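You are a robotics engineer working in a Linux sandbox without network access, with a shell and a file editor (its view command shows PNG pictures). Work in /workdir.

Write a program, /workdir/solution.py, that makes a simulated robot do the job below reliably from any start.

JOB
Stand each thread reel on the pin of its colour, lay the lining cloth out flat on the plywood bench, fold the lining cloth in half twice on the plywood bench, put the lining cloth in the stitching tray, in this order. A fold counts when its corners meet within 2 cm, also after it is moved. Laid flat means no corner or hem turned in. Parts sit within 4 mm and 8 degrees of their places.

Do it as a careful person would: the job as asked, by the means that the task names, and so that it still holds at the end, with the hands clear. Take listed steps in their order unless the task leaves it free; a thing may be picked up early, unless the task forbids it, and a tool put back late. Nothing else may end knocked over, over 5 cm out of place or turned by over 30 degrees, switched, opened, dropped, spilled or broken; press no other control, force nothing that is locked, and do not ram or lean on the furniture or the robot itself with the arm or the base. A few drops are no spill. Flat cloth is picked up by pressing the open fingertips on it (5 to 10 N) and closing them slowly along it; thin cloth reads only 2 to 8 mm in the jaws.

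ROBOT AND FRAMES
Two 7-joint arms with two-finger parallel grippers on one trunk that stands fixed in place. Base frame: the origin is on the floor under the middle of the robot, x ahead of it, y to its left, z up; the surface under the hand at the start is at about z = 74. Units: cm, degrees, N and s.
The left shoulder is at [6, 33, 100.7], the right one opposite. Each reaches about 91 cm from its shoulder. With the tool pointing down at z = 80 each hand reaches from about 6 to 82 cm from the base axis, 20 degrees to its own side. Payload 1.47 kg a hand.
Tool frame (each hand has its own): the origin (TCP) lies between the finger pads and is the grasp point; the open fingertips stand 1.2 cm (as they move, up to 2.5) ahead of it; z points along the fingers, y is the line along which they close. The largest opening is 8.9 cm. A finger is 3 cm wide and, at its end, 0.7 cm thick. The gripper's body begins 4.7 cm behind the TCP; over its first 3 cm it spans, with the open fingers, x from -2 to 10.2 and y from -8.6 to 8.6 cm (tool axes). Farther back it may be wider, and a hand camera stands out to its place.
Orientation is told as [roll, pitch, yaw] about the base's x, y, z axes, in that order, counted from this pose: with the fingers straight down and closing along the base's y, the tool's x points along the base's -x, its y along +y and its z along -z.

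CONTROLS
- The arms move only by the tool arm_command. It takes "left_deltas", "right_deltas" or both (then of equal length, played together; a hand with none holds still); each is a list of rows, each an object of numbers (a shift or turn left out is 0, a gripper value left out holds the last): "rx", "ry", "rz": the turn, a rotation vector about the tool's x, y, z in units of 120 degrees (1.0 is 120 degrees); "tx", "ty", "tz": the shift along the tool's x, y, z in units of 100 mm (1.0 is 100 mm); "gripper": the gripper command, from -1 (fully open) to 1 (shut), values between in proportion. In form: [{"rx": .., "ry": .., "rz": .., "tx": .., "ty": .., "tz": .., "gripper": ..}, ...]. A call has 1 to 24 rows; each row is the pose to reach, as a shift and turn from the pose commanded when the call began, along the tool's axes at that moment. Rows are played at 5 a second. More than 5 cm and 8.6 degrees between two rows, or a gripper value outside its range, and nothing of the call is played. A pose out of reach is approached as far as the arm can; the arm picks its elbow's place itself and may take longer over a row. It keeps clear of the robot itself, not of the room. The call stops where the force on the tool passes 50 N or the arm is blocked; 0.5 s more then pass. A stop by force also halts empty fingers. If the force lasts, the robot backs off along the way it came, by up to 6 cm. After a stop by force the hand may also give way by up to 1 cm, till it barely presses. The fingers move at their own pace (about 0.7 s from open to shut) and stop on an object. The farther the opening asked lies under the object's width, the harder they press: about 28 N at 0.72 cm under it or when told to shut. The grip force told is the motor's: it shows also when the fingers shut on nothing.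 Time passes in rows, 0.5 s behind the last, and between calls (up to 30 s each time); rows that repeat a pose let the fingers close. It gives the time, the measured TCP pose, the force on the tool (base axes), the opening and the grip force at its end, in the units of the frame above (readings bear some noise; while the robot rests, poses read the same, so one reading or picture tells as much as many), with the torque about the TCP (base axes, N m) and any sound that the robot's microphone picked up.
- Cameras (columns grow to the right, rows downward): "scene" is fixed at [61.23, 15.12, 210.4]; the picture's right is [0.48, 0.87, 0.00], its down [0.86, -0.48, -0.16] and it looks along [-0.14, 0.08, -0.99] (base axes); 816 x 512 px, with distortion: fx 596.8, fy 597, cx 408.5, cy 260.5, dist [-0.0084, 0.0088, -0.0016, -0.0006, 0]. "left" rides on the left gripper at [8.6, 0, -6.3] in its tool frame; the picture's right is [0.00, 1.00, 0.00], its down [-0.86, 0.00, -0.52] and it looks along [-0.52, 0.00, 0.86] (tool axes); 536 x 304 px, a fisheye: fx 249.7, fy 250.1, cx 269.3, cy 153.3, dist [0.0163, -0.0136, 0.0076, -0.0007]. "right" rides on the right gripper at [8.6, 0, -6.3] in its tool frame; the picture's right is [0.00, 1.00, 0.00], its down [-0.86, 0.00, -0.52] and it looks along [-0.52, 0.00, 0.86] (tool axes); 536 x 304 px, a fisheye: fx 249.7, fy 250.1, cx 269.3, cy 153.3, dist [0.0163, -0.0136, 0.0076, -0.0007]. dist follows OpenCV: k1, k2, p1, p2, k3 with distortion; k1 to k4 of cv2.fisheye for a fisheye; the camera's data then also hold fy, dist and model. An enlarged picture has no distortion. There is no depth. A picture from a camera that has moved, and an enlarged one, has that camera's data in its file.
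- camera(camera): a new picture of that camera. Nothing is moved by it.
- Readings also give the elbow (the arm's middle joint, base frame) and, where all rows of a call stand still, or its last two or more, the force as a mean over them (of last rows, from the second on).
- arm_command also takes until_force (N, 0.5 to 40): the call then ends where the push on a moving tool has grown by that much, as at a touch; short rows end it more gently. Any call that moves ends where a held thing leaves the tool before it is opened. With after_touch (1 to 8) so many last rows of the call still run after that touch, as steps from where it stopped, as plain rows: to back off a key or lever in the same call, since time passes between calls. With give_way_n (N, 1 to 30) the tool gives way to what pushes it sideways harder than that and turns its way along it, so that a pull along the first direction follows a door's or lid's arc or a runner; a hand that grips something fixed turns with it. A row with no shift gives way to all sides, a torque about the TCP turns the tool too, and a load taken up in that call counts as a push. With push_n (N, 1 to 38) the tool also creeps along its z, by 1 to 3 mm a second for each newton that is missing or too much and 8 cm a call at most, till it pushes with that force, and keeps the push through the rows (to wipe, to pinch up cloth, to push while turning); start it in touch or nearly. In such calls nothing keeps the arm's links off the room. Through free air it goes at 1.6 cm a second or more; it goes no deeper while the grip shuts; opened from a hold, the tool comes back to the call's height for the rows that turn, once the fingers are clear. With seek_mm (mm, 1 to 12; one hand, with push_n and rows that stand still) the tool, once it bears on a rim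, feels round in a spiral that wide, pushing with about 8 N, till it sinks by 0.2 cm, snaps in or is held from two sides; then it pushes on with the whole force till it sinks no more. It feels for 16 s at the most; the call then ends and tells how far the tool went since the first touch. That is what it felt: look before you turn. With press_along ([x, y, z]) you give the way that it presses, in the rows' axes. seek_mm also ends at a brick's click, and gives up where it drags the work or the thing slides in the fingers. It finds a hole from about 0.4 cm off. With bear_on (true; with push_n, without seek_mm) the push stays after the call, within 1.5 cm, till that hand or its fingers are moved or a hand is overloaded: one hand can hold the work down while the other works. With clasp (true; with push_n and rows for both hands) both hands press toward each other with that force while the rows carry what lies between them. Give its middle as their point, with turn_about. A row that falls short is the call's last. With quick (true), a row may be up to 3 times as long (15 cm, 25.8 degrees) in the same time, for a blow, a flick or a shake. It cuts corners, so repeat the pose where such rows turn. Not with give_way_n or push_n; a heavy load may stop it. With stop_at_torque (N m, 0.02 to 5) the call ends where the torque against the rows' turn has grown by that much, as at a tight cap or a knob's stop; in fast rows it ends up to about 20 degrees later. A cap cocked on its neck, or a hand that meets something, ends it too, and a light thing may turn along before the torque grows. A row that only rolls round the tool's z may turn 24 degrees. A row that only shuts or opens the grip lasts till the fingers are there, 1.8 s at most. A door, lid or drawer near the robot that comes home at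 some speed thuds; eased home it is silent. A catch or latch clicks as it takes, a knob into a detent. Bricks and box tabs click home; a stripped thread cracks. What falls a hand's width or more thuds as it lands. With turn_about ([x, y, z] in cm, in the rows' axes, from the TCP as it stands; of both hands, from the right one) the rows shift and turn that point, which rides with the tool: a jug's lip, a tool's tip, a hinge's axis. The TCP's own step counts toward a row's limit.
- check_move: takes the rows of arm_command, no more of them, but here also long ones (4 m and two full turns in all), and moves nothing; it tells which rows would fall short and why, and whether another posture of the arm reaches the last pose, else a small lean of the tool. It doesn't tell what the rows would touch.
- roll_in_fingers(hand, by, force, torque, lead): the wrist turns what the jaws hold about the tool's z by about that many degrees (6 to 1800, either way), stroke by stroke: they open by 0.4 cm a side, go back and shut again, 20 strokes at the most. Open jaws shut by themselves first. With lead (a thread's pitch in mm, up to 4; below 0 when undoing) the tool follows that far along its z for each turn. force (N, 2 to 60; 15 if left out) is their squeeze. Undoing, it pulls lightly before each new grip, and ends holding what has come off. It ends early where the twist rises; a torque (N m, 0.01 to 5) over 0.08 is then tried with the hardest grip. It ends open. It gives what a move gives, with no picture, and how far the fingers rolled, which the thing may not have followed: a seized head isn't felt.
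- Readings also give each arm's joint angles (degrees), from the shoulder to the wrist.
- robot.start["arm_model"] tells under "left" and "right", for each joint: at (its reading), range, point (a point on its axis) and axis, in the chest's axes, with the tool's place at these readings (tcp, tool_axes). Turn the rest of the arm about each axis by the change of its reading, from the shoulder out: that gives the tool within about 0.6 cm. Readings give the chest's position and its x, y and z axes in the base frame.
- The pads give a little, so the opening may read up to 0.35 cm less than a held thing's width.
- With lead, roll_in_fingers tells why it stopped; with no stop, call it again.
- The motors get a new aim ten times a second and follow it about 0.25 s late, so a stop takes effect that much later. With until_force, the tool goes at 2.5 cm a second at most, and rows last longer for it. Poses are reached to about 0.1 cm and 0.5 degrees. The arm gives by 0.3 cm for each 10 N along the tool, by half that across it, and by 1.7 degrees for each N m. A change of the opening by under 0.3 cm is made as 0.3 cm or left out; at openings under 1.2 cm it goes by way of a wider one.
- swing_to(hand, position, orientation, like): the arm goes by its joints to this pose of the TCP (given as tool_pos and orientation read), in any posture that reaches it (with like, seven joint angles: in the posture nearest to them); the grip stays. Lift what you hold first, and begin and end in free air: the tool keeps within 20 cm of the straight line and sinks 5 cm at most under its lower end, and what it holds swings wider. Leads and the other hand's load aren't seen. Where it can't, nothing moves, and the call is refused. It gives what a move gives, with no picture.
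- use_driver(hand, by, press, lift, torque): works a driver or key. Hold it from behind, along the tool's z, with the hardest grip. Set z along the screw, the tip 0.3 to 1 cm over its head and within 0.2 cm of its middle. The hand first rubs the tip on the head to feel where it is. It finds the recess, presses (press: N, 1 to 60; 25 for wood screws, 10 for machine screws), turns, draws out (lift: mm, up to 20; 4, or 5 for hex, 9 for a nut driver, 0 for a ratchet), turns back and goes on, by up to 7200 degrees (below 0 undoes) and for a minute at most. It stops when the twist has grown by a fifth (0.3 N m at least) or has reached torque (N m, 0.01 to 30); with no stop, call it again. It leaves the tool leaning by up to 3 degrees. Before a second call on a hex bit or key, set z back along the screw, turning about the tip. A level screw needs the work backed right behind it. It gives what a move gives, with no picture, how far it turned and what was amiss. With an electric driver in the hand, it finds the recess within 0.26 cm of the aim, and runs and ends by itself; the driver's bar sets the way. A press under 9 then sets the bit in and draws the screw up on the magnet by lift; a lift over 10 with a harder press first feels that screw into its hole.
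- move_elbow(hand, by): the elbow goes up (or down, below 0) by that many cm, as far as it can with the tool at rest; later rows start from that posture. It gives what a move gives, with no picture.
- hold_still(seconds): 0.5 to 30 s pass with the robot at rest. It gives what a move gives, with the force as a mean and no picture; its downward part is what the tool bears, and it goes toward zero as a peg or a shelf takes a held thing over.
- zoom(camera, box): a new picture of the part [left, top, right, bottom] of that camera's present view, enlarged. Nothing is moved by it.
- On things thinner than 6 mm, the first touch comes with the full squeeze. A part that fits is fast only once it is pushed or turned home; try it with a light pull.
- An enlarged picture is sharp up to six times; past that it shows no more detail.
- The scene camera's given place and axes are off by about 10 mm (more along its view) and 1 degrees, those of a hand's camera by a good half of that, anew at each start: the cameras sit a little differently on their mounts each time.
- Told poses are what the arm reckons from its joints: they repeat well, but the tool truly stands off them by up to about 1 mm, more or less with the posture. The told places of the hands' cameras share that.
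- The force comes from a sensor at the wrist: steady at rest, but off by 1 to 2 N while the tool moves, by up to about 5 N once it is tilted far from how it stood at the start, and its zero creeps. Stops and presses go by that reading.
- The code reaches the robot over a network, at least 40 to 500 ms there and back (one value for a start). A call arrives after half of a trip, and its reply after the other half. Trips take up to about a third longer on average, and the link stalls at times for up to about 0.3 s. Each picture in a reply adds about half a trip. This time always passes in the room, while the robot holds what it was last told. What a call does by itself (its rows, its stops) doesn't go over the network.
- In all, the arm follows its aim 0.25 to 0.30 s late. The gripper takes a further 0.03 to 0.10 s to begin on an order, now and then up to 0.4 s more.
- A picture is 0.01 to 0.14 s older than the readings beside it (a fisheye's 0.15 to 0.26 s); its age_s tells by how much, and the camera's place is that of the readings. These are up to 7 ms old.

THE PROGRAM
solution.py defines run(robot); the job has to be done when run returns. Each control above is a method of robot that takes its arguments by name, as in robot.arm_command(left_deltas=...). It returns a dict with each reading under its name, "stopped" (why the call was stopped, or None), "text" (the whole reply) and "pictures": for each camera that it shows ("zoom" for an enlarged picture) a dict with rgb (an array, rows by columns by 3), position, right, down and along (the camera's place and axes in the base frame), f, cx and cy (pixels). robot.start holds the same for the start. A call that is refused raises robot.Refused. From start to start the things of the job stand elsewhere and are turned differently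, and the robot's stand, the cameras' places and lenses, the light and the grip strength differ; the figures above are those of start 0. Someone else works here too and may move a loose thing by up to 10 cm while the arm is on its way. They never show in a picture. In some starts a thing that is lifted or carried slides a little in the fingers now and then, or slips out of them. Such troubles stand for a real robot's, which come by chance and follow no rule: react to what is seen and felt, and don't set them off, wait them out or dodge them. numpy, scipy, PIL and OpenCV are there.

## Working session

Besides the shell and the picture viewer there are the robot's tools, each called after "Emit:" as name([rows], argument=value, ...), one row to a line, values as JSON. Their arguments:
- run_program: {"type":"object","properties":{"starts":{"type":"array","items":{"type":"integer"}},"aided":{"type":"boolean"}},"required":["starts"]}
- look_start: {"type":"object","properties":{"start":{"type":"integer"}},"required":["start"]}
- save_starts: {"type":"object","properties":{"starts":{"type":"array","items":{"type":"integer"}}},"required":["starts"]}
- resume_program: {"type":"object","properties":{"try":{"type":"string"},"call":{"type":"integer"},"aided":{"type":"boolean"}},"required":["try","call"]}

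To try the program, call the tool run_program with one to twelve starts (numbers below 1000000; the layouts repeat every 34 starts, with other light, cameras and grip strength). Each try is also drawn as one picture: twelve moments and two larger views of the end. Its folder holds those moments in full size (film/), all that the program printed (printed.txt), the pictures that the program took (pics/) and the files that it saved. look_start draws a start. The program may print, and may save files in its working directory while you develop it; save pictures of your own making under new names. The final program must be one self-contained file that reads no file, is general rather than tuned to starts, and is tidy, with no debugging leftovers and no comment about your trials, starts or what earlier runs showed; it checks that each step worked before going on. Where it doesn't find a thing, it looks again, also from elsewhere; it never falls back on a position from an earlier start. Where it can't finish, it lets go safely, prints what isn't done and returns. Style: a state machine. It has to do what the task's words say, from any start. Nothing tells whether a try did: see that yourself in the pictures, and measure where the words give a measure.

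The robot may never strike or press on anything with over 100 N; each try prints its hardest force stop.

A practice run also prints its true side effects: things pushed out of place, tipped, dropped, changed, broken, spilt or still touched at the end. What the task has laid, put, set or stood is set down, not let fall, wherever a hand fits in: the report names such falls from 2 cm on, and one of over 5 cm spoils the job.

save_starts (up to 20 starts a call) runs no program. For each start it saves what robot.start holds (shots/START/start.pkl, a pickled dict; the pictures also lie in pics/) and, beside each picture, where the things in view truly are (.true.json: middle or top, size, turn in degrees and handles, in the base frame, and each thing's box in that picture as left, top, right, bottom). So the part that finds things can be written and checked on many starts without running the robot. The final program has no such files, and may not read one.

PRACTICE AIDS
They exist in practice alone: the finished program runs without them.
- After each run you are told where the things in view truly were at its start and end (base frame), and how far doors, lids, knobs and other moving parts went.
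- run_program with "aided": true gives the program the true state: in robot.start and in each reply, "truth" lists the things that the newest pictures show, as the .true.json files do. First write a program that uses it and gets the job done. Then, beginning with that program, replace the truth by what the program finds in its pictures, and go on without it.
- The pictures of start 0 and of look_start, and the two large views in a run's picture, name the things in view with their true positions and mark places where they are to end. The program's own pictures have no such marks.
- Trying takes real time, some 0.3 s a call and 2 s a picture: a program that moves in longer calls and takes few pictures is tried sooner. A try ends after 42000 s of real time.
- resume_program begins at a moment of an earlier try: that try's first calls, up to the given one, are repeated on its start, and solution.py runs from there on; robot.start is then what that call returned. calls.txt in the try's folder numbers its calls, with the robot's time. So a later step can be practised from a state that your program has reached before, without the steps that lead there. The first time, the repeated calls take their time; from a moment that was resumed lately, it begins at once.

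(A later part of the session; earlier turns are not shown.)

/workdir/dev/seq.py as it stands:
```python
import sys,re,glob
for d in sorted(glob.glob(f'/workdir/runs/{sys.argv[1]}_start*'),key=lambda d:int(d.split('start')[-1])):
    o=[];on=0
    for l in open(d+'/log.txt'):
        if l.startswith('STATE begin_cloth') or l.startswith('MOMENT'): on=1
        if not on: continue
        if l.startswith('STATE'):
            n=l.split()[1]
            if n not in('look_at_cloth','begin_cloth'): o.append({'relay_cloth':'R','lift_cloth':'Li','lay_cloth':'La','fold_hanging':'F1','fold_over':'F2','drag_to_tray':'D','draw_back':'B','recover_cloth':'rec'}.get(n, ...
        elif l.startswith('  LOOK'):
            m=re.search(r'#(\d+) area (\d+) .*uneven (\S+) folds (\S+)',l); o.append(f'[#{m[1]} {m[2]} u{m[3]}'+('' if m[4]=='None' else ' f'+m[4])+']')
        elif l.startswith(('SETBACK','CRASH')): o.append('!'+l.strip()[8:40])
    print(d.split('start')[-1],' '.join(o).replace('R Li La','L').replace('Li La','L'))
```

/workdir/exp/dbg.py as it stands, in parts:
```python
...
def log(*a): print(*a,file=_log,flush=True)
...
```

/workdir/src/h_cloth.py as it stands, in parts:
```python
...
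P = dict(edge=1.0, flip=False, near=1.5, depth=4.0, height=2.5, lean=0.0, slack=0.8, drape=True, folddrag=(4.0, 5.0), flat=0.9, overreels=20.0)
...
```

Emit:
run_program(starts=[37,41,42,44,47,54,60,65,77,93,46,57], aided=true)

```text
start 37: the program ran to its end; ended at 945 s after 384 calls; force stops 0; side effects: none; picture: runs/035_start37/film.png
truly, at the start (base frame, cm): stitching tray middle [56.2, -29.0, 76.7], turned 22.0 degrees; thread reel middle [29.5, 23.7, 76.8], turned 135.0 degrees; thread reel middle [64.6, 22.4, 76.8], turned -96.0 degrees; thread reel middle [39.1, 39.3, 77.7], turned -90.0 degrees; thread reel middle [45.3, 39.3, 77.7], turned -90.0 degrees; thread reel middle [36.3, 47.6, 76.8], turned -124.0 degrees; lining cloth middle [44.7, 10.7, 76.1], its own corners [[48.8, 16.4, 74.1], [55.4, 6.2, 74.1], [41.4, 0.8, 74.4], [31.6, 22.2, 74.1]], 30% lying open; plywood bench top [59.5, 0.7, 74.0], turned -90.0 degrees; stitching tray top [57.5, -32.2, 74.5], turned 22.0 degrees; reel board middle [39.1, 39.3, 74.4], turned -90.0 degrees
truly, at the end (base frame, cm): stitching tray middle [56.2, -29.0, 76.7], turned 22.0 degrees; thread reel middle [58.0, 49.6, 76.8], turned 40.0 degrees; thread reel middle [52.0, 49.6, 76.8], turned -61.0 degrees; thread reel middle [39.1, 39.3, 77.7], turned -90.0 degrees; thread reel middle [45.3, 39.3, 77.7], turned -90.0 degrees; thread reel middle [36.3, 47.6, 76.8], turned -124.0 degrees; lining cloth middle [42.6, 12.8, 74.1], its own corners [[35.5, -7.3, 74.1], [29.9, 29.5, 74.1], [30.3, 30.3, 74.8], [35.1, -6.1, 75.7]], 51% lying open; plywood bench top [59.5, 0.7, 74.0], turned -90.0 degrees; stitching tray top [57.5, -32.3, 74.5], turned 22.0 degrees; reel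 board middle [39.1, 39.3, 74.4], turned -90.0 degrees
WATCHDOG

start 41: the program ran to its end; ended at 1021 s after 398 calls; force stops 0; side effects: none; picture: runs/035_start41/film.png
truly, at the start (base frame, cm): stitching tray middle [50.9, -32.0, 76.7], turned -96.0 degrees; thread reel middle [53.3, 10.6, 76.8], turned -10.0 degrees; thread reel middle [49.4, 16.3, 76.8], turned 171.0 degrees; thread reel middle [39.7, 31.9, 77.7], turned -94.0 degrees; thread reel middle [45.9, 31.5, 77.7], turned -94.0 degrees; thread reel middle [33.1, 11.2, 76.8], turned 82.0 degrees; lining cloth middle [45.4, -3.4, 76.1], its own corners [[51.3, 2.8, 74.1], [56.0, -7.7, 74.1], [42.2, -14.9, 74.1], [33.3, 7.3, 74.1]], 28% lying open; plywood bench top [59.5, -9.3, 74.0], turned -90.0 degrees; stitching tray top [47.4, -31.7, 74.5], turned -96.0 degrees; reel board middle [39.7, 31.9, 74.4], turned -94.0 degrees
truly, at the end (base frame, cm): stitching tray middle [50.9, -32.0, 76.7], turned -96.0 degrees; thread reel middle [52.1, 40.9, 76.8], turned 162.0 degrees; thread reel middle [64.1, 41.0, 76.8], turned -160.0 degrees; thread reel middle [39.7, 31.9, 77.7], turned -94.0 degrees; thread reel middle [45.9, 31.5, 77.7], turned -94.0 degrees; thread reel middle [57.8, 40.9, 76.8], turned 128.0 degrees; lining cloth middle [31.3, 5.6, 73.2], its own corners [[18.7, 27.4, 68.1], [49.3, 26.6, 74.1], [47.9, -16.4, 74.1], [18.7, -14.2, 66.7]], 83% lying open; plywood bench top [59.5, -9.3, 74.0], turned -90.0 degrees; stitching tray top [47.4, -31.7, 74.5], turned -96.0 degrees; reel board middle [39.7, 31.9, 74.4], turned -94.0 degrees
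WATCHDOG

start 42: the program ran to its end; ended at 941 s after 380 calls; force stops 0; side effects: lining is still touched; picture: runs/035_start42/film.png
truly, at the start (base frame, cm): stitching tray middle [59.8, -32.6, 76.7], turned -125.0 degrees; thread reel middle [41.4, 47.6, 76.8], turned -71.0 degrees; thread reel middle [68.2, 15.0, 76.8], turned 15.0 degrees; thread reel middle [42.5, 35.6, 77.7], turned -91.0 degrees; thread reel middle [48.7, 35.5, 77.7], turned -91.0 degrees; thread reel middle [40.8, 23.7, 76.8], turned -116.0 degrees; lining cloth middle [51.1, 9.0, 76.2], its own corners [[56.4, 12.8, 74.1], [58.7, 4.1, 77.6], [45.3, -1.8, 74.1], [41.4, 20.6, 74.1]], 25% lying open; plywood bench top [64.5, -4.3, 74.0], turned -90.0 degrees; stitching tray top [56.9, -30.6, 74.5], turned -125.0 degrees; reel board middle [42.5, 35.6, 74.4], turned -91.0 degrees
truly, at the end (base frame, cm): stitching tray middle [59.8, -32.6, 76.7], turned -125.0 degrees; thread reel middle [41.4, 47.6, 76.8], turned -71.0 degrees; thread reel middle [64.1, 45.5, 76.8], turned 41.0 degrees; thread reel middle [43.6, 35.4, 77.7], turned -89.0 degrees; thread reel middle [49.8, 35.4, 77.7], turned -89.0 degrees; thread reel middle [58.0, 45.4, 76.8], turned -55.0 degrees; lining cloth middle [36.0, -8.2, 77.2], its own corners [[24.3, -6.1, 74.0], [26.1, -1.4, 74.1], [26.3, -1.6, 74.2], [26.2, -2.4, 75.6]], 19% lying open; plywood bench top [64.5, -4.3, 74.0], turned -90.0 degrees; stitching tray top [56.9, -30.6, 74.5], turned -125.0 degrees; reel board middle [43.6, 35.4, 74.4], turned -89.0 degrees
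WATCHDOG

start 44: the program ran to its end; ended at 1013 s after 445 calls; force stops 0; side effects: lining is still touched; picture: runs/035_start44/film.png
truly, at the start (base frame, cm): stitching tray middle [53.4, -29.0, 76.7], turned -71.0 degrees; thread reel middle [32.7, 40.7, 77.7], turned -40.0 degrees; thread reel middle [65.8, 20.0, 76.8], turned 164.0 degrees; thread reel middle [40.7, 43.2, 77.7], turned -100.0 degrees; thread reel middle [46.8, 42.1, 77.7], turned -100.0 degrees; thread reel middle [50.6, 25.6, 76.8], turned -79.0 degrees; lining cloth middle [45.4, 6.6, 76.1], its own corners [[51.4, 12.8, 74.1], [56.0, 2.3, 74.1], [42.2, -4.9, 74.1], [33.3, 17.3, 74.1]], 28% lying open; plywood bench top [59.5, 0.7, 74.0], turned -90.0 degrees; stitching tray top [50.1, -30.1, 74.5], turned -71.0 degrees; reel board middle [40.7, 43.2, 74.4], turned -100.0 degrees
truly, at the end (base frame, cm): stitching tray middle [53.4, -29.0, 76.7], turned -71.0 degrees; thread reel middle [32.7, 40.7, 77.7], turned -40.0 degrees; thread reel middle [46.0, 53.5, 76.8], turned -157.0 degrees; thread reel middle [40.7, 43.2, 77.7], turned -100.0 degrees; thread reel middle [46.8, 42.1, 77.7], turned -100.0 degrees; thread reel middle [51.9, 53.4, 76.8], turned -44.0 degrees; lining cloth middle [47.4, 13.5, 74.1], its own corners [[65.0, 32.7, 74.1], [65.9, -4.8, 74.1], [30.3, -5.9, 74.2], [28.8, 31.2, 74.4]], 89% lying open; plywood bench top [59.5, 0.7, 74.0], turned -90.0 degrees; stitching tray top [50.1, -30.1, 74.5], turned -71.0 degrees; reel board middle [40.7, 43.2, 74.4], turned -100.0 degrees
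WATCHDOG

start 47: the program ran to its end; ended at 1061 s after 453 calls; force stops 0; side effects: lining is still touched; picture: runs/035_start47/film.png
truly, at the start (base frame, cm): stitching tray middle [56.1, -23.8, 76.7], turned -84.0 degrees; thread reel middle [45.4, 55.4, 76.8], turned -98.0 degrees; thread reel middle [53.4, 29.1, 76.8], turned -127.0 degrees; thread reel middle [46.7, 44.2, 77.7], turned -91.0 degrees; thread reel middle [52.9, 44.1, 77.7], turned -91.0 degrees; thread reel middle [33.0, 28.0, 76.8], turned 43.0 degrees; lining cloth middle [50.4, 11.6, 76.1], its own corners [[56.4, 17.8, 74.1], [61.0, 7.3, 74.1], [47.2, 0.1, 74.1], [38.3, 22.3, 74.1]], 28% lying open; plywood bench top [64.5, 5.7, 74.0], turned -90.0 degrees; stitching tray top [52.7, -24.1, 74.5], turned -84.0 degrees
truly, at the end (base frame, cm): stitching tray middle [56.1, -23.8, 76.7], turned -84.0 degrees; thread reel middle [45.4, 55.4, 76.8], turned -98.0 degrees; thread reel middle [58.0, 54.6, 76.8], turned -99.0 degrees; thread reel middle [46.7, 44.2, 77.7], turned -91.0 degrees; thread reel middle [52.9, 44.1, 77.7], turned -91.0 degrees; thread reel middle [51.9, 54.5, 76.8], turned 80.0 degrees; lining cloth middle [55.8, 15.2, 106.7], its own corners [[53.9, 3.6, 123.7], [56.4, 7.7, 90.0], [59.3, 35.5, 88.8], [54.5, 33.7, 122.1]], 16% lying open; plywood bench top [64.5, 5.7, 74.0], turned -90.0 degrees; stitching tray top [52.7, -24.1, 74.5], turned -84.0 degrees
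WATCHDOG

start 54: the program ran to its end; ended at 541 s after 240 calls; force stops 0; side effects: none; picture: runs/035_start54/film.png
truly, at the start (base frame, cm): stitching tray middle [53.5, -31.5, 76.7], turned -107.0 degrees; thread reel middle [48.2, 25.4, 76.8], turned 66.0 degrees; thread reel middle [65.4, 40.9, 76.8], turned 28.0 degrees; thread reel middle [46.1, 39.0, 77.7], turned -103.0 degrees; thread reel middle [52.1, 37.6, 77.7], turned -103.0 degrees; thread reel middle [55.7, 26.3, 76.8], turned 60.0 degrees; lining cloth middle [50.4, 6.6, 76.1], its own corners [[56.4, 12.8, 74.1], [61.0, 2.3, 74.1], [47.2, -4.9, 74.1], [38.3, 17.3, 74.1]], 28% lying open; plywood bench top [64.5, 0.7, 74.0], turned -90.0 degrees; stitching tray top [50.1, -30.4, 74.5], turned -107.0 degrees; reel board middle [46.1, 39.0, 74.4], turned -103.0 degrees
truly, at the end (base frame, cm): stitching tray middle [53.5, -31.5, 76.7], turned -107.0 degrees; thread reel middle [55.7, 44.8, 76.8], turned 81.0 degrees; thread reel middle [65.4, 40.9, 76.8], turned 28.0 degrees; thread reel middle [46.1, 39.0, 77.7], turned -103.0 degrees; thread reel middle [52.1, 37.6, 77.7], turned -103.0 degrees; thread reel middle [51.9, 49.4, 76.8], turned 87.0 degrees; lining cloth middle [49.7, -32.4, 75.1], its own corners [[42.2, -21.0, 74.7], [43.6, -22.1, 75.0], [42.4, -20.9, 75.1], [41.9, -21.3, 74.7]], 25% lying open; plywood bench top [64.5, 0.7, 74.0], turned -90.0 degrees; stitching tray top [50.1, -30.4, 74.5], turned -107.0 degrees; reel board middle [46.1, 39.0, 74.4], turned -103.0 degrees
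Not done: the yellow reel is not on its pin.
Not done: the pink reel is not on its pin.
Not done: the white reel is not on its pin.
Not done: the black reel is not on its pin.
Not done: the blue reel is not on its pin.

start 60: the program ran to its end; ended at 606 s after 250 calls; force stops 0; side effects: none; picture: runs/035_start60/film.png
truly, at the start (base frame, cm): stitching tray middle [57.5, -25.7, 76.7], turned -38.0 degrees; thread reel middle [32.2, 38.8, 76.8], turned -60.0 degrees; thread reel middle [36.2, 30.4, 76.8], turned 110.0 degrees; thread reel middle [43.5, 45.7, 77.7], turned -104.0 degrees; thread reel middle [49.6, 44.2, 77.7], turned -104.0 degrees; thread reel middle [69.9, 27.4, 76.8], turned 164.0 degrees; lining cloth middle [50.4, 11.6, 76.1], its own corners [[56.4, 17.8, 74.1], [61.0, 7.3, 74.1], [47.2, 0.1, 74.1], [38.3, 22.3, 74.1]], 28% lying open; plywood bench top [64.5, 5.7, 74.0], turned -90.0 degrees; stitching tray top [55.3, -28.4, 74.5], turned -38.0 degrees
truly, at the end (base frame, cm): stitching tray middle [57.5, -25.7, 76.7], turned -38.0 degrees; thread reel middle [45.9, 55.4, 76.8], turned -58.0 degrees; thread reel middle [58.0, 55.4, 76.8], turned 146.0 degrees; thread reel middle [43.5, 45.7, 77.7], turned -104.0 degrees; thread reel middle [49.6, 44.2, 77.7], turned -104.0 degrees; thread reel middle [52.0, 55.4, 76.8], turned -166.0 degrees; lining cloth middle [56.6, -28.9, 75.3], its own corners [[42.2, -27.6, 74.7], [44.6, -27.2, 74.9], [43.9, -28.0, 74.9], [43.8, -29.6, 74.8]], 24% lying open; plywood bench top [64.5, 5.7, 74.0], turned -90.0 degrees; stitching tray top [55.3, -28.4, 74.5], turned -38.0 degrees; reel board middle [43.5, 45.7, 74.4], turned -104.0 degrees
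Not done: the black reel is not on its pin.
Not done: the white reel is not on its pin.
Not done: the yellow reel is not on its pin.
Not done: the blue reel is not on its pin.
Not done: the pink reel is not on its pin.

start 65: the program ran to its end; ended at 620 s after 282 calls; force stops 0; side effects: none; picture: runs/035_start65/film.png
truly, at the start (base frame, cm): stitching tray middle [55.9, -36.2, 76.7], turned 103.0 degrees; thread reel middle [44.3, 14.7, 76.8], turned -171.0 degrees; thread reel middle [51.2, 42.8, 76.8], turned 75.0 degrees; thread reel middle [43.3, 31.6, 77.7], turned -94.0 degrees; thread reel middle [49.5, 31.1, 77.7], turned -94.0 degrees; thread reel middle [56.7, 16.0, 76.8], turned -50.0 degrees; lining cloth middle [49.7, 0.9, 76.2], its own corners [[54.1, 6.2, 74.0], [60.5, -3.6, 74.1], [49.1, -9.6, 74.3], [39.0, 10.1, 74.1]], 28% lying open; plywood bench top [64.5, -9.3, 74.0], turned -90.0 degrees; stitching tray top [59.3, -35.4, 74.5], turned 103.0 degrees; reel board middle [43.3, 31.6, 74.4], turned -94.0 degrees
truly, at the end (base frame, cm): stitching tray middle [55.9, -36.2, 76.7], turned 103.0 degrees; thread reel middle [63.9, 42.0, 76.8], turned 122.0 degrees; thread reel middle [51.2, 42.8, 76.8], turned 75.0 degrees; thread reel middle [43.4, 31.8, 77.7], turned -93.0 degrees; thread reel middle [49.6, 31.5, 77.7], turned -93.0 degrees; thread reel middle [58.0, 42.1, 76.8], turned 137.0 degrees; lining cloth middle [59.1, -37.6, 75.1], its own corners [[49.2, -30.1, 74.8], [48.6, -29.7, 74.7], [48.5, -29.8, 75.7], [48.5, -29.6, 75.2]], 23% lying open; plywood bench top [64.5, -9.3, 74.0], turned -90.0 degrees; stitching tray top [59.3, -35.4, 74.5], turned 103.0 degrees; reel board middle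 [43.4, 31.9, 74.4], turned -93.0 degrees
Not done: the yellow reel is not on its pin.
Not done: the blue reel is not on its pin.
Not done: the white reel is not on its pin.
Not done: the black reel is not on its pin.
Not done: the pink reel is not on its pin.

start 77: the program ran to its end; ended at 524 s after 223 calls; force stops 0; side effects: none; picture: runs/035_start77/film.png
truly, at the start (base frame, cm): stitching tray middle [55.5, -36.1, 76.7], turned 106.0 degrees; thread reel middle [40.3, 48.7, 76.8], turned 136.0 degrees; thread reel middle [60.4, 38.8, 76.8], turned 157.0 degrees; thread reel middle [43.8, 34.9, 77.7], turned -94.0 degrees; thread reel middle [50.0, 34.4, 77.7], turned -94.0 degrees; thread reel middle [37.8, 26.0, 76.8], turned 85.0 degrees; lining cloth middle [52.6, 5.1, 76.2], its own corners [[56.8, 11.5, 74.1], [63.7, 3.3, 74.8], [47.3, -6.2, 74.1], [41.2, 14.5, 74.1]], 27% lying open; plywood bench top [64.5, -4.3, 74.0], turned -90.0 degrees; stitching tray top [58.9, -35.1, 74.5], turned 106.0 degrees; reel board middle [43.8, 34.9, 74.4], turned -94.0 degrees
truly, at the end (base frame, cm): stitching tray middle [55.5, -36.1, 76.7], turned 106.0 degrees; thread reel middle [40.3, 48.7, 76.8], turned 136.0 degrees; thread reel middle [60.4, 38.8, 76.8], turned 157.0 degrees; thread reel middle [43.8, 34.9, 77.7], turned -94.0 degrees; thread reel middle [50.0, 34.4, 77.7], turned -94.0 degrees; thread reel middle [58.0, 45.5, 76.8], turned 111.0 degrees; lining cloth middle [59.4, -36.8, 74.9], its own corners [[48.4, -28.9, 74.8], [48.6, -28.9, 74.7], [49.2, -29.6, 76.1], [48.3, -28.9, 75.4]], 26% lying open; plywood bench top [64.5, -4.3, 74.0], turned -90.0 degrees; stitching tray top [58.9, -35.1, 74.5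], turned 106.0 degrees; reel board middle [43.8, 34.9, 74.4], turned -94.0 degrees
Not done: the blue reel is not on its pin.
Not done: the yellow reel is not on its pin.
Not done: the black reel is not on its pin.
Not done: the white reel is not on its pin.
Not done: the pink reel is not on its pin.

start 93: the program ran to its end; ended at 463 s after 208 calls; force stops 0; side effects: none; picture: runs/035_start93/film.png
truly, at the start (base frame, cm): stitching tray middle [61.5, -39.6, 76.7], turned -100.0 degrees; thread reel middle [65.5, 43.1, 76.8], turned -119.0 degrees; thread reel middle [56.0, 47.1, 76.8], turned -56.0 degrees; thread reel middle [42.3, 35.7, 77.7], turned -94.0 degrees; thread reel middle [48.4, 35.2, 77.7], turned -94.0 degrees; thread reel middle [35.4, 23.5, 76.8], turned 75.0 degrees; lining cloth middle [44.4, 5.8, 76.2], its own corners [[48.8, 7.6, 74.1], [51.1, -2.8, 77.3], [35.4, -4.2, 74.1], [36.7, 20.6, 74.1]], 28% lying open; plywood bench top [59.5, -4.3, 74.0], turned -90.0 degrees; stitching tray top [58.1, -39.0, 74.5], turned -100.0 degrees; reel board middle [42.3, 35.7, 74.4], turned -94.0 degrees
truly, at the end (base frame, cm): stitching tray middle [61.5, -39.6, 76.7], turned -100.0 degrees; thread reel middle [65.5, 43.1, 76.8], turned -119.0 degrees; thread reel middle [56.0, 47.1, 76.8], turned -56.0 degrees; thread reel middle [42.3, 35.7, 77.7], turned -94.0 degrees; thread reel middle [48.4, 35.2, 77.7], turned -94.0 degrees; thread reel middle [46.1, 46.0, 76.8], turned 156.0 degrees; lining cloth middle [57.8, -40.1, 74.9], its own corners [[51.7, -27.9, 74.7], [52.0, -27.5, 74.7], [50.0, -30.6, 75.3], [52.2, -27.9, 75.6]], 26% lying open; plywood bench top [59.5, -4.3, 74.0], turned -90.0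 degrees; stitching tray top [58.1, -39.0, 74.5], turned -100.0 degrees; reel board middle [42.3, 35.7, 74.4], turned -94.0 degrees
Not done: the blue reel is not on its pin.
Not done: the yellow reel is not on its pin.
Not done: the white reel is not on its pin.
Not done: the pink reel is not on its pin.
Not done: the black reel is not on its pin.

start 46: the program ran to its end; ended at 852 s after 332 calls; force stops 0; side effects: none; picture: runs/035_start46/film.png
truly, at the start (base frame, cm): stitching tray middle [72.5, -31.7, 76.7], turned 169.0 degrees; thread reel middle [52.7, 17.9, 76.8], turned 156.0 degrees; thread reel middle [46.8, 21.6, 76.8], turned 67.0 degrees; thread reel middle [42.5, 38.3, 77.7], turned -102.0 degrees; thread reel middle [48.5, 37.0, 77.7], turned -102.0 degrees; thread reel middle [36.3, 42.1, 77.7], turned -136.0 degrees; lining cloth middle [50.1, -1.8, 76.1], its own corners [[54.4, 3.2, 74.1], [59.9, -4.1, 77.0], [45.2, -12.0, 74.0], [39.7, 7.4, 74.1]], 28% lying open; plywood bench top [64.5, -4.3, 74.0], turned -90.0 degrees; stitching tray top [73.2, -28.3, 74.5], turned 169.0 degrees; reel board middle [42.5, 38.3, 74.4], turned -102.0 degrees
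truly, at the end (base frame, cm): stitching tray middle [72.5, -31.7, 76.7], turned 169.0 degrees; thread reel middle [46.0, 48.5, 76.8], turned -29.0 degrees; thread reel middle [51.9, 48.5, 76.8], turned -124.0 degrees; thread reel middle [42.5, 38.3, 77.7], turned -102.0 degrees; thread reel middle [48.5, 37.0, 77.7], turned -102.0 degrees; thread reel middle [36.3, 42.1, 77.7], turned -136.0 degrees; lining cloth middle [75.8, -29.0, 75.1], its own corners [[66.0, -38.3, 74.7], [66.1, -36.5, 75.0], [65.5, -37.7, 74.8], [66.4, -38.4, 74.7]], 24% lying open; plywood bench top [64.5, -4.3, 74.0], turned -90.0 degrees; stitching tray top [73.2, -28.3, 74.5], turned 169.0 degrees; reel board middle [42.5, 38.3, 74.4], turned -102.0 degrees
Not done: the yellow reel is not on its pin.
Not done: the white reel is not on its pin.
Not done: the black reel is not on its pin.
Not done: the blue reel is not on its pin.
Not done: the pink reel is not on its pin.

start 57: the program ran to its end; ended at 861 s after 320 calls; force stops 0; side effects: lining is still touched; picture: runs/035_start57/film.png
truly, at the start (base frame, cm): stitching tray middle [47.6, -37.9, 76.7], turned 155.0 degrees; thread reel middle [36.5, 14.1, 76.8], turned 87.0 degrees; thread reel middle [39.1, 41.6, 76.8], turned -109.0 degrees; thread reel middle [37.5, 28.8, 77.7], turned -84.0 degrees; thread reel middle [43.7, 29.4, 77.7], turned -84.0 degrees; thread reel middle [29.3, 10.7, 76.8], turned -163.0 degrees; lining cloth middle [50.7, -0.7, 76.5], its own corners [[53.3, 4.3, 74.1], [61.0, -3.1, 77.4], [48.3, -11.1, 74.1], [40.4, 6.6, 74.1]], 23% lying open; plywood bench top [59.5, -9.3, 74.0], turned -90.0 degrees; stitching tray top [49.1, -34.8, 74.5], turned 155.0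 degrees; reel board middle [37.5, 28.8, 74.4], turned -84.0 degrees
truly, at the end (base frame, cm): stitching tray middle [47.6, -37.9, 76.7], turned 155.0 degrees; thread reel middle [63.9, 39.0, 76.8], turned 124.0 degrees; thread reel middle [39.1, 41.6, 76.8], turned -109.0 degrees; thread reel middle [37.5, 28.8, 77.7], turned -84.0 degrees; thread reel middle [43.7, 29.4, 77.7], turned -84.0 degrees; thread reel middle [57.9, 38.9, 76.8], turned -111.0 degrees; lining cloth middle [66.7, 9.6, 75.5], its own corners [[74.9, -10.9, 76.6], [72.3, 24.3, 77.0], [63.1, 32.8, 74.4], [44.4, 0.1, 74.5]], 55% lying open; plywood bench top [59.5, -9.3, 74.0], turned -90.0 degrees; stitching tray top [49.1, -34.8, 74.5], turned 155.0 degrees; reel board middle [37.5, 28.8, 74.4], turned -84.0 degrees
WATCHDOG
```

```bash
cd /workdir; sed -i "s/'drag_to_tray':'D'}/'drag_to_tray':'D','draw_back':'B','recover_cloth':'rec'}/" dev/seq.py; python dev/seq.py 035 | cut -c1-1000; cat > dev/edge.py <<'E'
import sys,re,glob,numpy as np
for run in sys.argv[1].split(','):
  for d in sorted(glob.glob(f'/workdir/runs/{run}_start*'),key=lambda d:int(d.split('start')[-1])):
    looks=[];kind=None;ev=[];sw=None;P=None
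    for l in open(d+'/log.txt'):
        if l.startswith('PARAM'): Pn=eval(l[6:].replace('np.float64','float'))
        if l.startswith('STATE lift'): ev=[];P=Pn;sw=None;sp=[]
        if l.startswith('STATE draw'): kind='B'
        if l.startswith('  PINCH'):
            ev.append(l.split('-> w')[1].strip()); m=re.search(r'spot \[(.*?)\]',l); C=looks[-1][3]
            if C is not None: ev[-1]+='@%.0f'%np.linalg.norm(C[:,:2]-np.array(m[1].split(),float),axis=1).min()
        if l.startswith('  SWEEPS'): sw=l.split()[1:]
        if l.startswith('  LOOK'):
            m=re.search(r'#(\d+) area (\d+) .*uneven (\S+) folds (\S+) stuck \d+ (.*)',l); t=eval(m[5]); looks.append((m[1],int(m[2]),float(m[3]),np.array(t[1]) if t else None))
            if kind=='B':
                C=looks[-2][3]; z=sorted(C[np.argsort(C[:,0])[:2],2]) if C is not None else None
                print((d.split('start')[-1]+'#'+m[1]).ljust(7),*looks[-3][1:3],'->',*looks[-1][1:3],'OK' if looks[-1][1]>=1580 and looks[-1][2]<=.9 else '  ',*[P[k] for k in sys.argv[2].split(',')],'z',*z,'sw',*sw,*ev)
            kind=None
E
python dev/edge.py 035 edge,height,depth,slack | cut -c1-110
```

```text
37 [#42 464 u9.5] L [#59 1493 u2.2] L [#82 1566 u1.2] L [#99 1553 u0.4] B [#112 1620 u0.4 f0] L [#130 1487 u0.5 f0] B [#143 1553 u0.5] L [#161 1454 u1.6] B [#174 1560 u0.3] L [#191 1557 u1.2] B [#204 1627 u0.3 f0] F1 [#221 819 u0.4 f1] F2 [#233 387 u0.8 f2] D [#247 323 u2.6] L [#271 796 u0.6] L [#290 528 u4.5] L [#308 969 u3.6] L [#325 1580 u1.5] B [#337 1587 u1.4] L [#355 1593 u1.3] B [#368 1608 u0.8 f0] F1
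41 [#57 426 u8.1] L [#75 1494 u4.5] L [#94 1604 u0.7 f0] L [#111 1516 u2.0 f0] B [#122 1611 u0.7 f0] L [#139 1573 u1.7 f0] B [#152 1610 u0.9 f0] L [#170 1615 u0.5 f0] L [#188 1504 u1.3 f0] B [#199 1623 u0.8 f0] L [#216 1555 u1.2 f0] B [#227 1612 u1.3] L [#245 1605 u1.2] L [#263 1418 u0.9] L [#282 1599 u1.3] L [#300 1474 u1.1] B [#313 1608 u1.4] L [#330 791 u4.5] L [#348 754 u7.8] L [#366 1248 u2.3] B [#377 1515 u2.5] L [#394 1273 u0.9] B Li
42 [#45 377 u7.7] L [#63 1100 u6.1] L [#82 1281 u0.7] B [#93 1440 u2.0] L [#110 1448 u0.7] B [#121 1605 u0.5 f0] L [#138 1502 u1.3 f0] B [#149 1609 u0.9] L [#166 1445 u0.5] B [#178 1603 u0.5 f0] F1 [#195 818 u0.3 f1] F2 [#207 519 u11.1] L [#224 401 u13.5] L [#241 673 u12.8] L [#259 838 u4.7] L [#277 1319 u2.1] B L [#296 1541 u2.6] L [#315 1586 u1.8] L [#332 1516 u0.9] B [#345 1605 u0.7 f0] F1 [#361 815 u1.6 f1] F2 [#373 404 u0.6 f2] D
44 [#43 427 u8.9] L [#60 1535 u1.9] L [#79 1586 u0.5 f0] L [#96 1481 u0.4 f0] B [#109 1546 u0.5] L [#127 1446 u1.7] B [#139 1550 u0.4] L [#157 1508 u1.8] B [#169 1623 u0.4 f0] L [#187 1488 u0.3 f0] B [#199 1551 u0.3] L [#217 1488 u0.3] B [#229 1549 u0.4] L [#247 1456 u1.5] B [#259 1552 u0.3] L [#277 1493 u0.3] B [#289 1553 u0.3] L [#307 1450 u1.3] B [#319 1552 u0.4] L [#337 1443 u1.6] B [#349 1560 u0.3] L [#367 1492 u0.4] B [#379 1555 u0.3] L [#397 1491 u0.4] B [#409 1548 u0.3] L [#427 1447 u1.6] B [#439 1553 u0.4] Li
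46 [#46 431 u7.7] L [#63 1432 u2.3] L [#82 1613 u0.4 f0] L [#99 1528 u1.7 f0] B [#112 1624 u0.3 f0] L [#129 1552 u0.5 f0] B [#142 1618 u0.4 f0] L [#159 1556 u0.4 f0] B [#172 1621 u0.4 f0] L [#189 1490 u0.3 f0] B [#201 1538 u0.7] L [#218 1442 u0.5] B [#230 1550 u0.4] L [#247 1436 u0.4] B [#259 1555 u0.3] L [#276 1574 u1.0] B [#289 1622 u0.2 f0] F1 [#305 819 u0.3 f1] F2 [#317 389 u0.6 f2] D [#332 381 u0.5 f3]
47 [#43 431 u8.8] L [#60 1495 u0.9] L [#80 1515 u1.1] B [#93 1563 u1.0] L [#112 1579 u2.8] L [#131 534 u8.0] L [#145 702 u6.3] L [#163 1293 u0.8] B [#176 1412 u0.5] L [#193 1348 u0.6] B [#206 1417 u0.4] L [#223 1300 u0.6] B [#236 1422 u0.3] L [#253 1342 u0.7] B [#266 1406 u0.5] L [#283 1298 u0.6] B [#296 1409 u0.4] L [#313 1316 u1.2] B [#326 1403 u0.5] L [#343 1330 u0.7] B [#356 1400 u0.6] L [#373 1290 u0.8] B [#386 1406 u0.6] L [#403 1304 u2.4] B [#416 1418 u0.8] L [#433 1301 u0.8] B [#446 1414 u0.7] Li
54 [#46 428 u8.8] L [#63 1511 u3.2] L [#82 1608 u0.6 f0] L [#99 1496 u0.3 f0] B [#111 1566 u0.4] L [#128 1508 u0.3] B [#140 1640 u0.3 f0] L [#157 1533 u0.9 f0] B [#169 1635 u0.2 f0] L [#186 1577 u0.3 f0] B [#199 1642 u0.2 f0] F1 [#214 824 u0.3 f1] F2 [#226 403 u0.6 f2] D [#240 400 u0.5 f3]
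57 [#44 354 u6.2] L [#61 1426 u4.1] L [#80 1552 u1.9] B [#91 1596 u0.6 f0] L [#109 1537 u0.8 f0] B [#121 1608 u0.5 f0] L [#141 1602 u1.8] L !there is no way to lay the linin rec La !there is no way to lay the linin rec La !there is no way to lay the linin rec [#158 406 u0.7] Li !the lining cloth is not in the f rec [#177 413 u1.7] Li !the lining cloth is not in the f rec [#192 428 u1.8] Li !stopped in row 3 (right hand): t rec [#207 418 u0.6] L [#224 813 u1.2] L [#243 1096 u2.3] L [#261 1466 u0.7] B [#272 1625 u0.4 f0] L [#290 1544 u0.8] L !there is no way to lay the linin rec La !there is no way to lay the linin rec La !there is no way to lay the linin rec [#307 340 u0.4] L
60 [#63 432 u8.5] L [#82 1596 u0.7 f0] L [#100 1494 u0.3 f0] B [#113 1629 u0.4 f0] L [#131 1561 u0.4 f0] B [#144 1633 u0.5 f0] L [#162 1565 u0.4 f0] B [#175 1630 u0.4 f0] L [#193 1563 u0.3 f0] B [#206 1638 u0.3 f0] F1 [#223 823 u0.3 f1] F2 [#235 396 u0.8 f2] D [#250 385 u1.0 f3]
65 [#78 420 u6.8] L [#95 1278 u4.2] L [#116 1276 u2.0] L [#138 1361 u0.4] B [#149 1602 u0.5 f0] L [#167 1457 u0.4 f0] B [#178 1624 u0.2 f0] L [#200 1310 u0.7 f0] B [#211 1618 u0.9 f0] L [#229 1491 u0.6 f0] B [#240 1612 u0.8 f0] F1 [#256 810 u0.6 f1] F2 [#268 414 u0.2 f2] D [#282 364 u0.5 f3]
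77 [#34 414 u9.5] L [#52 932 u9.5] L [#69 1530 u1.2] L [#86 1450 u1.0] B [#97 1602 u0.6 f0] L [#115 1534 u0.8 f0] B [#126 1616 u0.6 f0] L [#143 1457 u0.8 f0] B [#154 1617 u0.6 f0] L [#171 1476 u0.8 f0] B [#182 1624 u0.7 f0] F1 [#197 810 u0.5 f1] F2 [#209 415 u0.3 f2] D [#223 399 u0.4 f3]
93 [#34 433 u7.5] L [#51 1346 u4.9] L [#70 1535 u0.6] B [#81 1609 u0.6 f0] L [#98 1544 u0.7 f0] B [#109 1624 u0.5 f0] L [#127 1546 u0.5 f0] B [#138 1623 u0.5 f0] L [#155 1546 u0.7 f0] B [#166 1621 u0.6 f0] F1 [#182 819 u0.7 f1] F2 [#194 415 u0.3 f2] D [#208 406 u0.9 f3]
37#112  1566 1.2 -> 1620 0.4 OK 1.0 2.5 3.5 1.2 z 72.1 73.2 sw 0 0 1.13@4 0.23@4
37#143  1620 0.4 -> 1553 0.5    1.0 2.5 4.5 1.2 z 72.2 73.0 sw 0 0 1.13@5 0.21@5
37#174  1553 0.5 -> 1560 0.3    -0.5 2.5 3.5 0.3 z 70.8 74.1 sw 0 0 0.23@4 0.21@4
37#204  1560 0.3 -> 1627 0.3 OK 1.0 1.0 3.5 1.2 z 72.4 74.0 sw 0 0 0.21@4 0.21@4
37#337  969 3.6 -> 1587 1.4    1.0 1.0 4.5 0.3 z 73.2 74.8 sw 0 0 0.23@5 0.16@5
37#368  1587 1.4 -> 1608 0.8 OK 1.0 2.5 3.5 1.2 z 74.3 74.7 sw 0 0 0.21@4 0.21@4
41#122  1604 0.7 -> 1611 0.7 OK -0.5 1.0 4.5 1.2 z 72.2 74.8 sw -4 -4 0.2@5 0.2@5
41#152  1611 0.7 -> 1610 0.9 OK 1.0 1.0 3.5 0.3 z 72.1 74.1 sw -4 -44 0.2@4 0.16@5
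41#199  1615 0.5 -> 1623 0.8 OK -0.5 1.0 3.5 1.2 z 71.0 75.4 sw -4 -4 0.2@4 0.2@4
41#227  1623 0.8 -> 1612 1.3    1.0 2.5 3.5 1.2 z 72.1 74.1 sw -4 -44 0.2@4 0.2@5
41#313  1599 1.3 -> 1608 1.4    -0.5 1.0 3.5 0.3 z 70.5 71.9 sw -4 -4 0.16@4 0.2@4
41#377  754 7.8 -> 1515 2.5    -0.5 1.0 4.5 0.3 z 71.9 77.2 sw 176 176 0.2@5 0.2@5
42#93   1100 6.1 -> 1440 2.0    1.0 2.5 4.5 0.3 z 69.8 70.8 sw 0 0 0.19@3 0.59@5
42#121  1440 2.0 -> 1605 0.5 OK -0.5 1.0 3.5 0.3 z 70.9 70.9 sw 0 0 0.19@4 0.24@4
42#149  1605 0.5 -> 1609 0.9 OK 1.0 1.0 4.5 1.2 z 72.2 73.1 sw 0 0 0.19@5 0.19@5
42#178  1609 0.9 -> 1603 0.5 OK -0.5 2.5 4.5 0.3 z 70.0 70.3 sw 0 0 1.27@5 0.19@5
42#296  838 4.7 -> 1541 2.6    -0.5 2.5 4.0 1.2 z 70.7 74.0 sw 40 0 0.19@6 0.41@5
42#345  1586 1.8 -> 1605 0.7 OK -0.5 2.5 4.5 1.2 z 70.2 73.5 sw 0 0 0.16@5 0.16@5
44#109  1586 0.5 -> 1546 0.5    1.0 2.5 3.5 0.3 z 72.1 72.2 sw 0 0 0.2@4 0.2@4
44#139  1546 0.5 -> 1550 0.4    -0.5 2.5 4.5 0.3 z 70.8 74.3 sw 0 0 0.2@5 0.2@5
44#169  1550 0.4 -> 1623 0.4 OK -0.5 2.5 3.5 1.2 z 70.9 74.1 sw 0 0 0.2@4 0.2@4
44#199  1623 0.4 -> 1551 0.3    1.0 2.5 3.5 0.3 z 72.0 72.3 sw 0 0 0.2@4 0.2@4
44#229  1551 0.3 -> 1549 0.4    1.0 1.0 4.0 0.3 z 72.2 72.4 sw 0 0 0.2@5 0.2@5
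44#259  1549 0.4 -> 1552 0.3    -0.5 2.5 4.0 0.3 z 70.9 74.1 sw 1 0 0.2@5 0.2@5
44#289  1552 0.3 -> 1553 0.3    1.0 1.0 4.5 0.3 z 72.2 72.4 sw 0 0 0.2@5 0.2@5
44#319  1553 0.3 -> 1552 0.4    -0.5 2.5 4.0 1.2 z 71.0 74.1 sw 0 0 0.2@5 0.2@5
44#349  1552 0.4 -> 1560 0.3    -0.5 2.5 4.0 1.2 z 70.9 74.1 sw 0 0 0.2@5 0.2@5
44#379  1560 0.3 -> 1555 0.3    1.0 2.5 3.5 0.3 z 71.9 72.3 sw 0 0 0.2@4 0.2@4
44#409  1555 0.3 -> 1548 0.3    1.0 1.0 4.5 1.2 z 72.3 74.0 sw 0 0 0.2@5 0.2@5
44#439  1548 0.3 -> 1553 0.4    -0.5 2.5 3.5 1.2 z 70.9 74.1 sw 0 0 0.2@4 0.2@4
46#112  1613 0.4 -> 1624 0.3 OK 1.0 2.5 4.5 1.2 z 70.1 75.0 sw 4 3 0.2@5 0.2@5
46#142  1624 0.3 -> 1618 0.4 OK 1.0 1.0 3.5 0.3 z 71.6 74.6 sw 4 4 0.2@4 0.2@4
46#172  1618 0.4 -> 1621 0.4 OK 1.0 1.0 3.5 0.3 z 71.3 74.8 sw 4 4 0.2@4 0.23@4
46#201  1621 0.4 -> 1538 0.7    1.0 2.5 4.0 0.3 z 71.0 74.8 sw 4 4 0.2@5 0.2@5
46#230  1538 0.7 -> 1550 0.4    -0.5 1.0 4.0 0.3 z 71.2 71.2 sw 0 0 0.2@4 0.2@5
46#259  1550 0.4 -> 1555 0.3    -0.5 1.0 3.5 1.2 z 71.0 71.3 sw 0 0 0.2@4 0.2@4
46#289  1555 0.3 -> 1622 0.2 OK 1.0 1.0 3.5 0.3 z 71.6 74.9 sw 4 4 0.2@4 0.2@4
47#93   1495 0.9 -> 1563 1.0    1.0 1.0 4.0 0.3 z 72.4 74.1 sw 0 0 0.24@4 0.24@5
47#176  702 6.3 -> 1412 0.5    -0.5 2.5 4.0 1.2 z 70.8 71.7 sw 0 0 0.2@5 0.2@4
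47#206  1412 0.5 -> 1417 0.4    1.0 1.0 4.0 1.2 z 72.5 75.1 sw 0 0 0.48@5 0.2@5
47#236  1417 0.4 -> 1422 0.3    -0.5 1.0 4.5 1.2 z 70.8 71.6 sw 0 0 0.48@6 0.2@5
47#266  1422 0.3 -> 1406 0.5    1.0 1.0 4.0 0.3 z 72.5 72.7 sw 0 0 0.44@5 0.24@5
47#296  1406 0.5 -> 1409 0.4    -0.5 1.0 3.5 0.3 z 70.7 71.6 sw 0 0 0.65@4 0.2@4
47#326  1409 0.4 -> 1403 0.5    -0.5 1.0 3.5 1.2 z 70.7 72.3 sw 0 0 0.51@4 0.2@4
47#356  1403 0.5 -> 1400 0.6    1.0 2.5 3.5 1.2 z 72.3 73.0 sw 0 0 0.48@5 0.2@4
47#386  1400 0.6 -> 1406 0.6    -0.5 1.0 3.5 1.2 z 70.8 71.8 sw 0 0 0.51@4 0.24@4
47#416  1406 0.6 -> 1418 0.8    1.0 2.5 4.0 1.2 z 72.2 74.5 sw 0 0 0.37@5 0.24@5
47#446  1418 0.8 -> 1414 0.7    -0.5 2.5 4.5 0.3 z 70.6 71.6 sw 0 0 1.29@5 0.2@5
54#111  1608 0.6 -> 1566 0.4    1.0 2.5 4.5 0.3 z 72.1 72.3 sw 0 0 0.19@5 0.26@5
54#140  1566 0.4 -> 1640 0.3 OK -0.5 1.0 4.0 0.3 z 70.8 71.0 sw 0 0 0.26@5 0.19@5
54#169  1640 0.3 -> 1635 0.2 OK -0.5 1.0 4.5 1.2 z 70.7 71.3 sw 0 0 0.19@5 0.26@5
54#199  1635 0.2 -> 1642 0.2 OK 1.0 2.5 4.0 0.3 z 72.0 72.3 sw 1 0 0.26@5 0.26@5
57#91   1426 4.1 -> 1596 0.6 OK -0.5 2.5 4.5 0.3 z 73.4 74.3 sw 4 -36 0.17@5 0.2@6
57#121  1596 0.6 -> 1608 0.5 OK 1.0 1.0 4.0 1.2 z 70.9 74.2 sw 4 4 0.23@5 0.2@5
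57#272  1096 2.3 -> 1625 0.4 OK -0.5 1.0 4.0 1.2 z 70.4 70.6 sw -4 -4 0.23@5 0.2@5
60#113  1596 0.7 -> 1629 0.4 OK -0.5 2.5 3.5 1.2 z 70.8 70.8 sw 0 0 0.23@4 0.21@4
60#144  1629 0.4 -> 1633 0.5 OK 1.0 1.0 3.5 0.3 z 72.5 74.1 sw 0 0 0.23@4 0.21@4
60#175  1633 0.5 -> 1630 0.4 OK 1.0 2.5 4.5 0.3 z 72.2 72.3 sw 0 0 0.21@5 0.21@5
60#206  1630 0.4 -> 1638 0.3 OK 1.0 2.5 3.5 1.2 z 72.2 72.2 sw 0 0 0.21@4 0.21@4
65#149  1276 2.0 -> 1602 0.5 OK -0.5 1.0 4.5 0.3 z 69.3 69.4 sw 0 0 0.0@5 0.2@5 0.23@7
65#178  1602 0.5 -> 1624 0.2 OK -0.5 2.5 4.0 1.2 z 70.6 70.8 sw 0 0 0.2@5 0.2@5
65#211  1624 0.2 -> 1618 0.9 OK -0.5 2.5 3.5 0.3 z 66.2 70.1 sw 0 -40 0.2@4 0.0@5 0.2@7
65#240  1618 0.9 -> 1612 0.8 OK 1.0 1.0 4.5 1.2 z 71.8 72.2 sw 0 -40 0.2@5 0.2@6
77#97   1530 1.2 -> 1602 0.6 OK -0.5 1.0 3.5 1.2 z 70.8 70.8 sw 0 0 0.19@4 0.19@4
77#126  1602 0.6 -> 1616 0.6 OK 1.0 2.5 4.0 0.3 z 72.1 72.3 sw 0 0 0.19@5 0.19@4
77#154  1616 0.6 -> 1617 0.6 OK -0.5 2.5 4.0 0.3 z 70.4 70.7 sw 0 1 0.24@5 0.19@4
77#182  1617 0.6 -> 1624 0.7 OK -0.5 1.0 4.0 1.2 z 70.5 70.8 sw 0 0 0.19@5 0.19@5
93#81   1346 4.9 -> 1609 0.6 OK 1.0 1.0 4.0 0.3 z 72.3 72.4 sw 0 0 0.2@5 0.2@4
93#109  1609 0.6 -> 1624 0.5 OK 1.0 1.0 4.5 1.2 z 72.2 72.2 sw 0 0 0.2@5 0.25@5
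93#138  1624 0.5 -> 1623 0.5 OK 1.0 2.5 3.5 0.3 z 72.0 72.3 sw 0 0 0.2@4 0.2@4
93#166  1623 0.5 -> 1621 0.6 OK 1.0 1.0 4.5 1.2 z 72.3 73.7 sw 0 0 0.2@5 0.2@5
```

```bash
cd /workdir/dev; python lk.py 035 44#96 44#109 44#127 44#139 44#157 44#169 46#218 46#230 54#99 54#111 47#163 47#176 47#193 47#206 37#233 37#247 42#195 42#207 size=300 2>&1 | tail -3; grep -A12 "LOOK #96 " ../runs/035_start44/log.txt | cut -c1-220 | head -30;  grep -B14 "LOOK #96 " ../runs/035_start44/log.txt | cut -c1-220
```

```text
  LOOK #96 area 1481 sides [37.14 39.84 37.19 39.38] uneven 0.4 folds 0 stuck 0 (0.92, [[56.6, 33.2, 74.1], [57.1, -4.0, 74.1], [19.2, -4.9, 72.2], [18.5, 31.7, 72.1]])
STATE draw_back
  #97 [211.3s real 475 cpu 14] swing  R [ 50.29 -43.48 100.42] h-22 l[-0. -0.] w5.99 F[ 0.2 -0.1 -0.1] T[ 0.01 -0.   -0.01] dq 45 off 1.4
  #98 [213.0s real 476 cpu 14] swing  R [55.77  0.5  90.95] h1 l[0. 0.] w5.99 F[0.  0.  0.2] T[0.01 0.03 0.  ] dq 47 off 0.5
  #99 [215.4s real 478 cpu 14] swing  L [55.36 28.78 91.02] h1 l[-0.  0.] w5.99 F[-0.4 -0.2  0.2] T[ 0.05  0.07 -0.01] dq 42 off 5.4
  #100 [217.2s real 479 cpu 14] arm_c  L [55.43 28.67 83.43] h1 l[-0. -0.] w0.0 F[-0.1  0.4  0.1] T[-0.04  0.01 -0.01] R [56.02  0.71 83.46] h1 l[ 0. -0.] w0.0 F[ 0.1 -0.3  0. ] T[ 0.05  0.02 -0.01]
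      C 56.6,33.2,74.1 57.1,-4.0,74.1 19.2,-4.9,72.2 18.5,31.7,72.1 0.92 74.6
  #101 [219.9s real 481 cpu 14] arm_c {'until_force': 15.0} L [55.43 28.67 78.2 ] h1 l[ 0. -0.] w0.0 F[-0.5  0.3  0.5] T[-0.02  0.07 -0.01] R [55.84  0.49 78.17] h1 l[-0.  0.] w0.0 F[-0.2  0.1 -0.1] T[-0.01  0.05 -0.01]
      C 56.6,33.2,74.1 57.1,-4.0,74.1 19.2,-4.9,72.2 18.5,31.7,72.1 0.92 74.6
  #102 [221.1s real 484 cpu 14] arm_c  L [55.47 28.71 76.61] h1 l[0. 0.] w0.0 F[-0.5 -0.7  3.4] T[-0.01  0.05 -0.  ] R [55.88  0.52 76.57] h1 l[-0.  0.] w0.0 F[-0.9 -0.4  2.2] T[ 0.01  0.07 -0.01]
      C 57.7,33.3,74.1 57.4,-4.0,74.1 19.2,-4.9,72.2 18.5,31.7,72.1 0.92 75.7
  #103 [223.7s real 494 cpu 14] arm_c  L [64.11 28.76 76.59] h1 l[0. 0.] w0.0 F[-1.5 -0.2  5.6] T[-0.04  0.1   0.01] R [64.45  0.69 76.54] h1 l[-0.  0.] w0.0 F[-1.5 -0.1  4.5] T[ 0.03  0.01 -0.01]
      C 66.0,33.4,74.1 65.9,-3.8,74.1 25.9,-5.0,74.2 25.5,32.1,74.1 0.95 75.6
  #89 [195.5s real 434 cpu 13] arm_c  L [26.01 29.26 80.7 ] h91 l[-27.   6.] w0.2 F[0.1 0.7 0.3] T[-0.04 -0.11 -0.02] R [25.03 -2.59 80.33] h-90 l[0. 0.] w0.2 F[ 0.3  0.  -0.1] T[-0.   -0.02 -0.02]
      C 60.2,33.2,74.1 60.7,-4.0,74.1 25.0,-4.9,77.8 23.9,31.3,77.6 0.88 79.9
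  #90 [197.8s real 453 cpu 13] arm_c {'until_force': 15.0} L [22.11 29.41 79.11] h90 l[-28.   6.] w0.2 F[0.1 0.6 0.3] T[-0.04 -0.12 -0.01] R [21.04 -2.7  78.92] h-90 l[-0. -0.] w0.2 F[0.3 0.2 0.1] T[-0.01 -0.01 -0.01]
      C 56.6,33.2,74.1 57.1,-4.0,74.1 21.0,-5.0,76.4 19.9,31.5,76.0 0.89 78.3
  SWEEPS 0 0
  #91 [199.6s real 463 cpu 13] arm_c  L [22.11 29.41 79.12] h90 l[-28.   6.] w5.99 F[0.2 0.7 0.3] T[ 0.   -0.09 -0.02] R [21.05 -2.69 78.92] h-90 l[-0. -0.] w5.99 F[0.3 0.  0.3] T[-0.03  0.01 -0.02]
      C 56.6,33.2,74.1 57.1,-4.0,74.1 19.2,-4.9,72.2 18.5,31.7,72.1 0.92 74.6
  #92 [201.1s real 464 cpu 13] arm_c  L [19.65 29.46 91.01] h90 l[-27.   6.] w5.99 F[0.1 0.5 0. ] T[ 0.   -0.07 -0.01] R [18.73 -2.59 91.02] h-90 l[-0. -0.] w5.99 F[ 0.  -0.3  0.1] T[ 0.02 -0.04 -0.01]
      C 56.6,33.2,74.1 57.1,-4.0,74.1 19.2,-4.9,72.2 18.5,31.7,72.1 0.92 74.6
STATE look_at_cloth
  #93 [204.3s real 467 cpu 13] swing  L [31.95 47.99 94.99] h15 l[ 0. -0.] w5.99 F[-0.6  0.2  0.1] T[-0.03  0.08  0.  ] dq 126 off 1.2
  #94 [208.4s real 470 cpu 13] swing  R [ 20.9  -58.91 100.95] h-45 l[0. 0.] w5.99 F[-0.1  0.   0.3] T[ 0.02  0.02 -0.01] dq 166 off 1.8
  #95 camera scene
  #96 zoom scene
  LOOK #96 area 1481 sides [37.14 39.84 37.19 39.38] uneven 0.4 folds 0 stuck 0 (0.92, [[56.6, 33.2, 74.1], [57.1, -4.0, 74.1], [19.2, -4.9, 72.2], [18.5, 31.7, 72.1]])
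```

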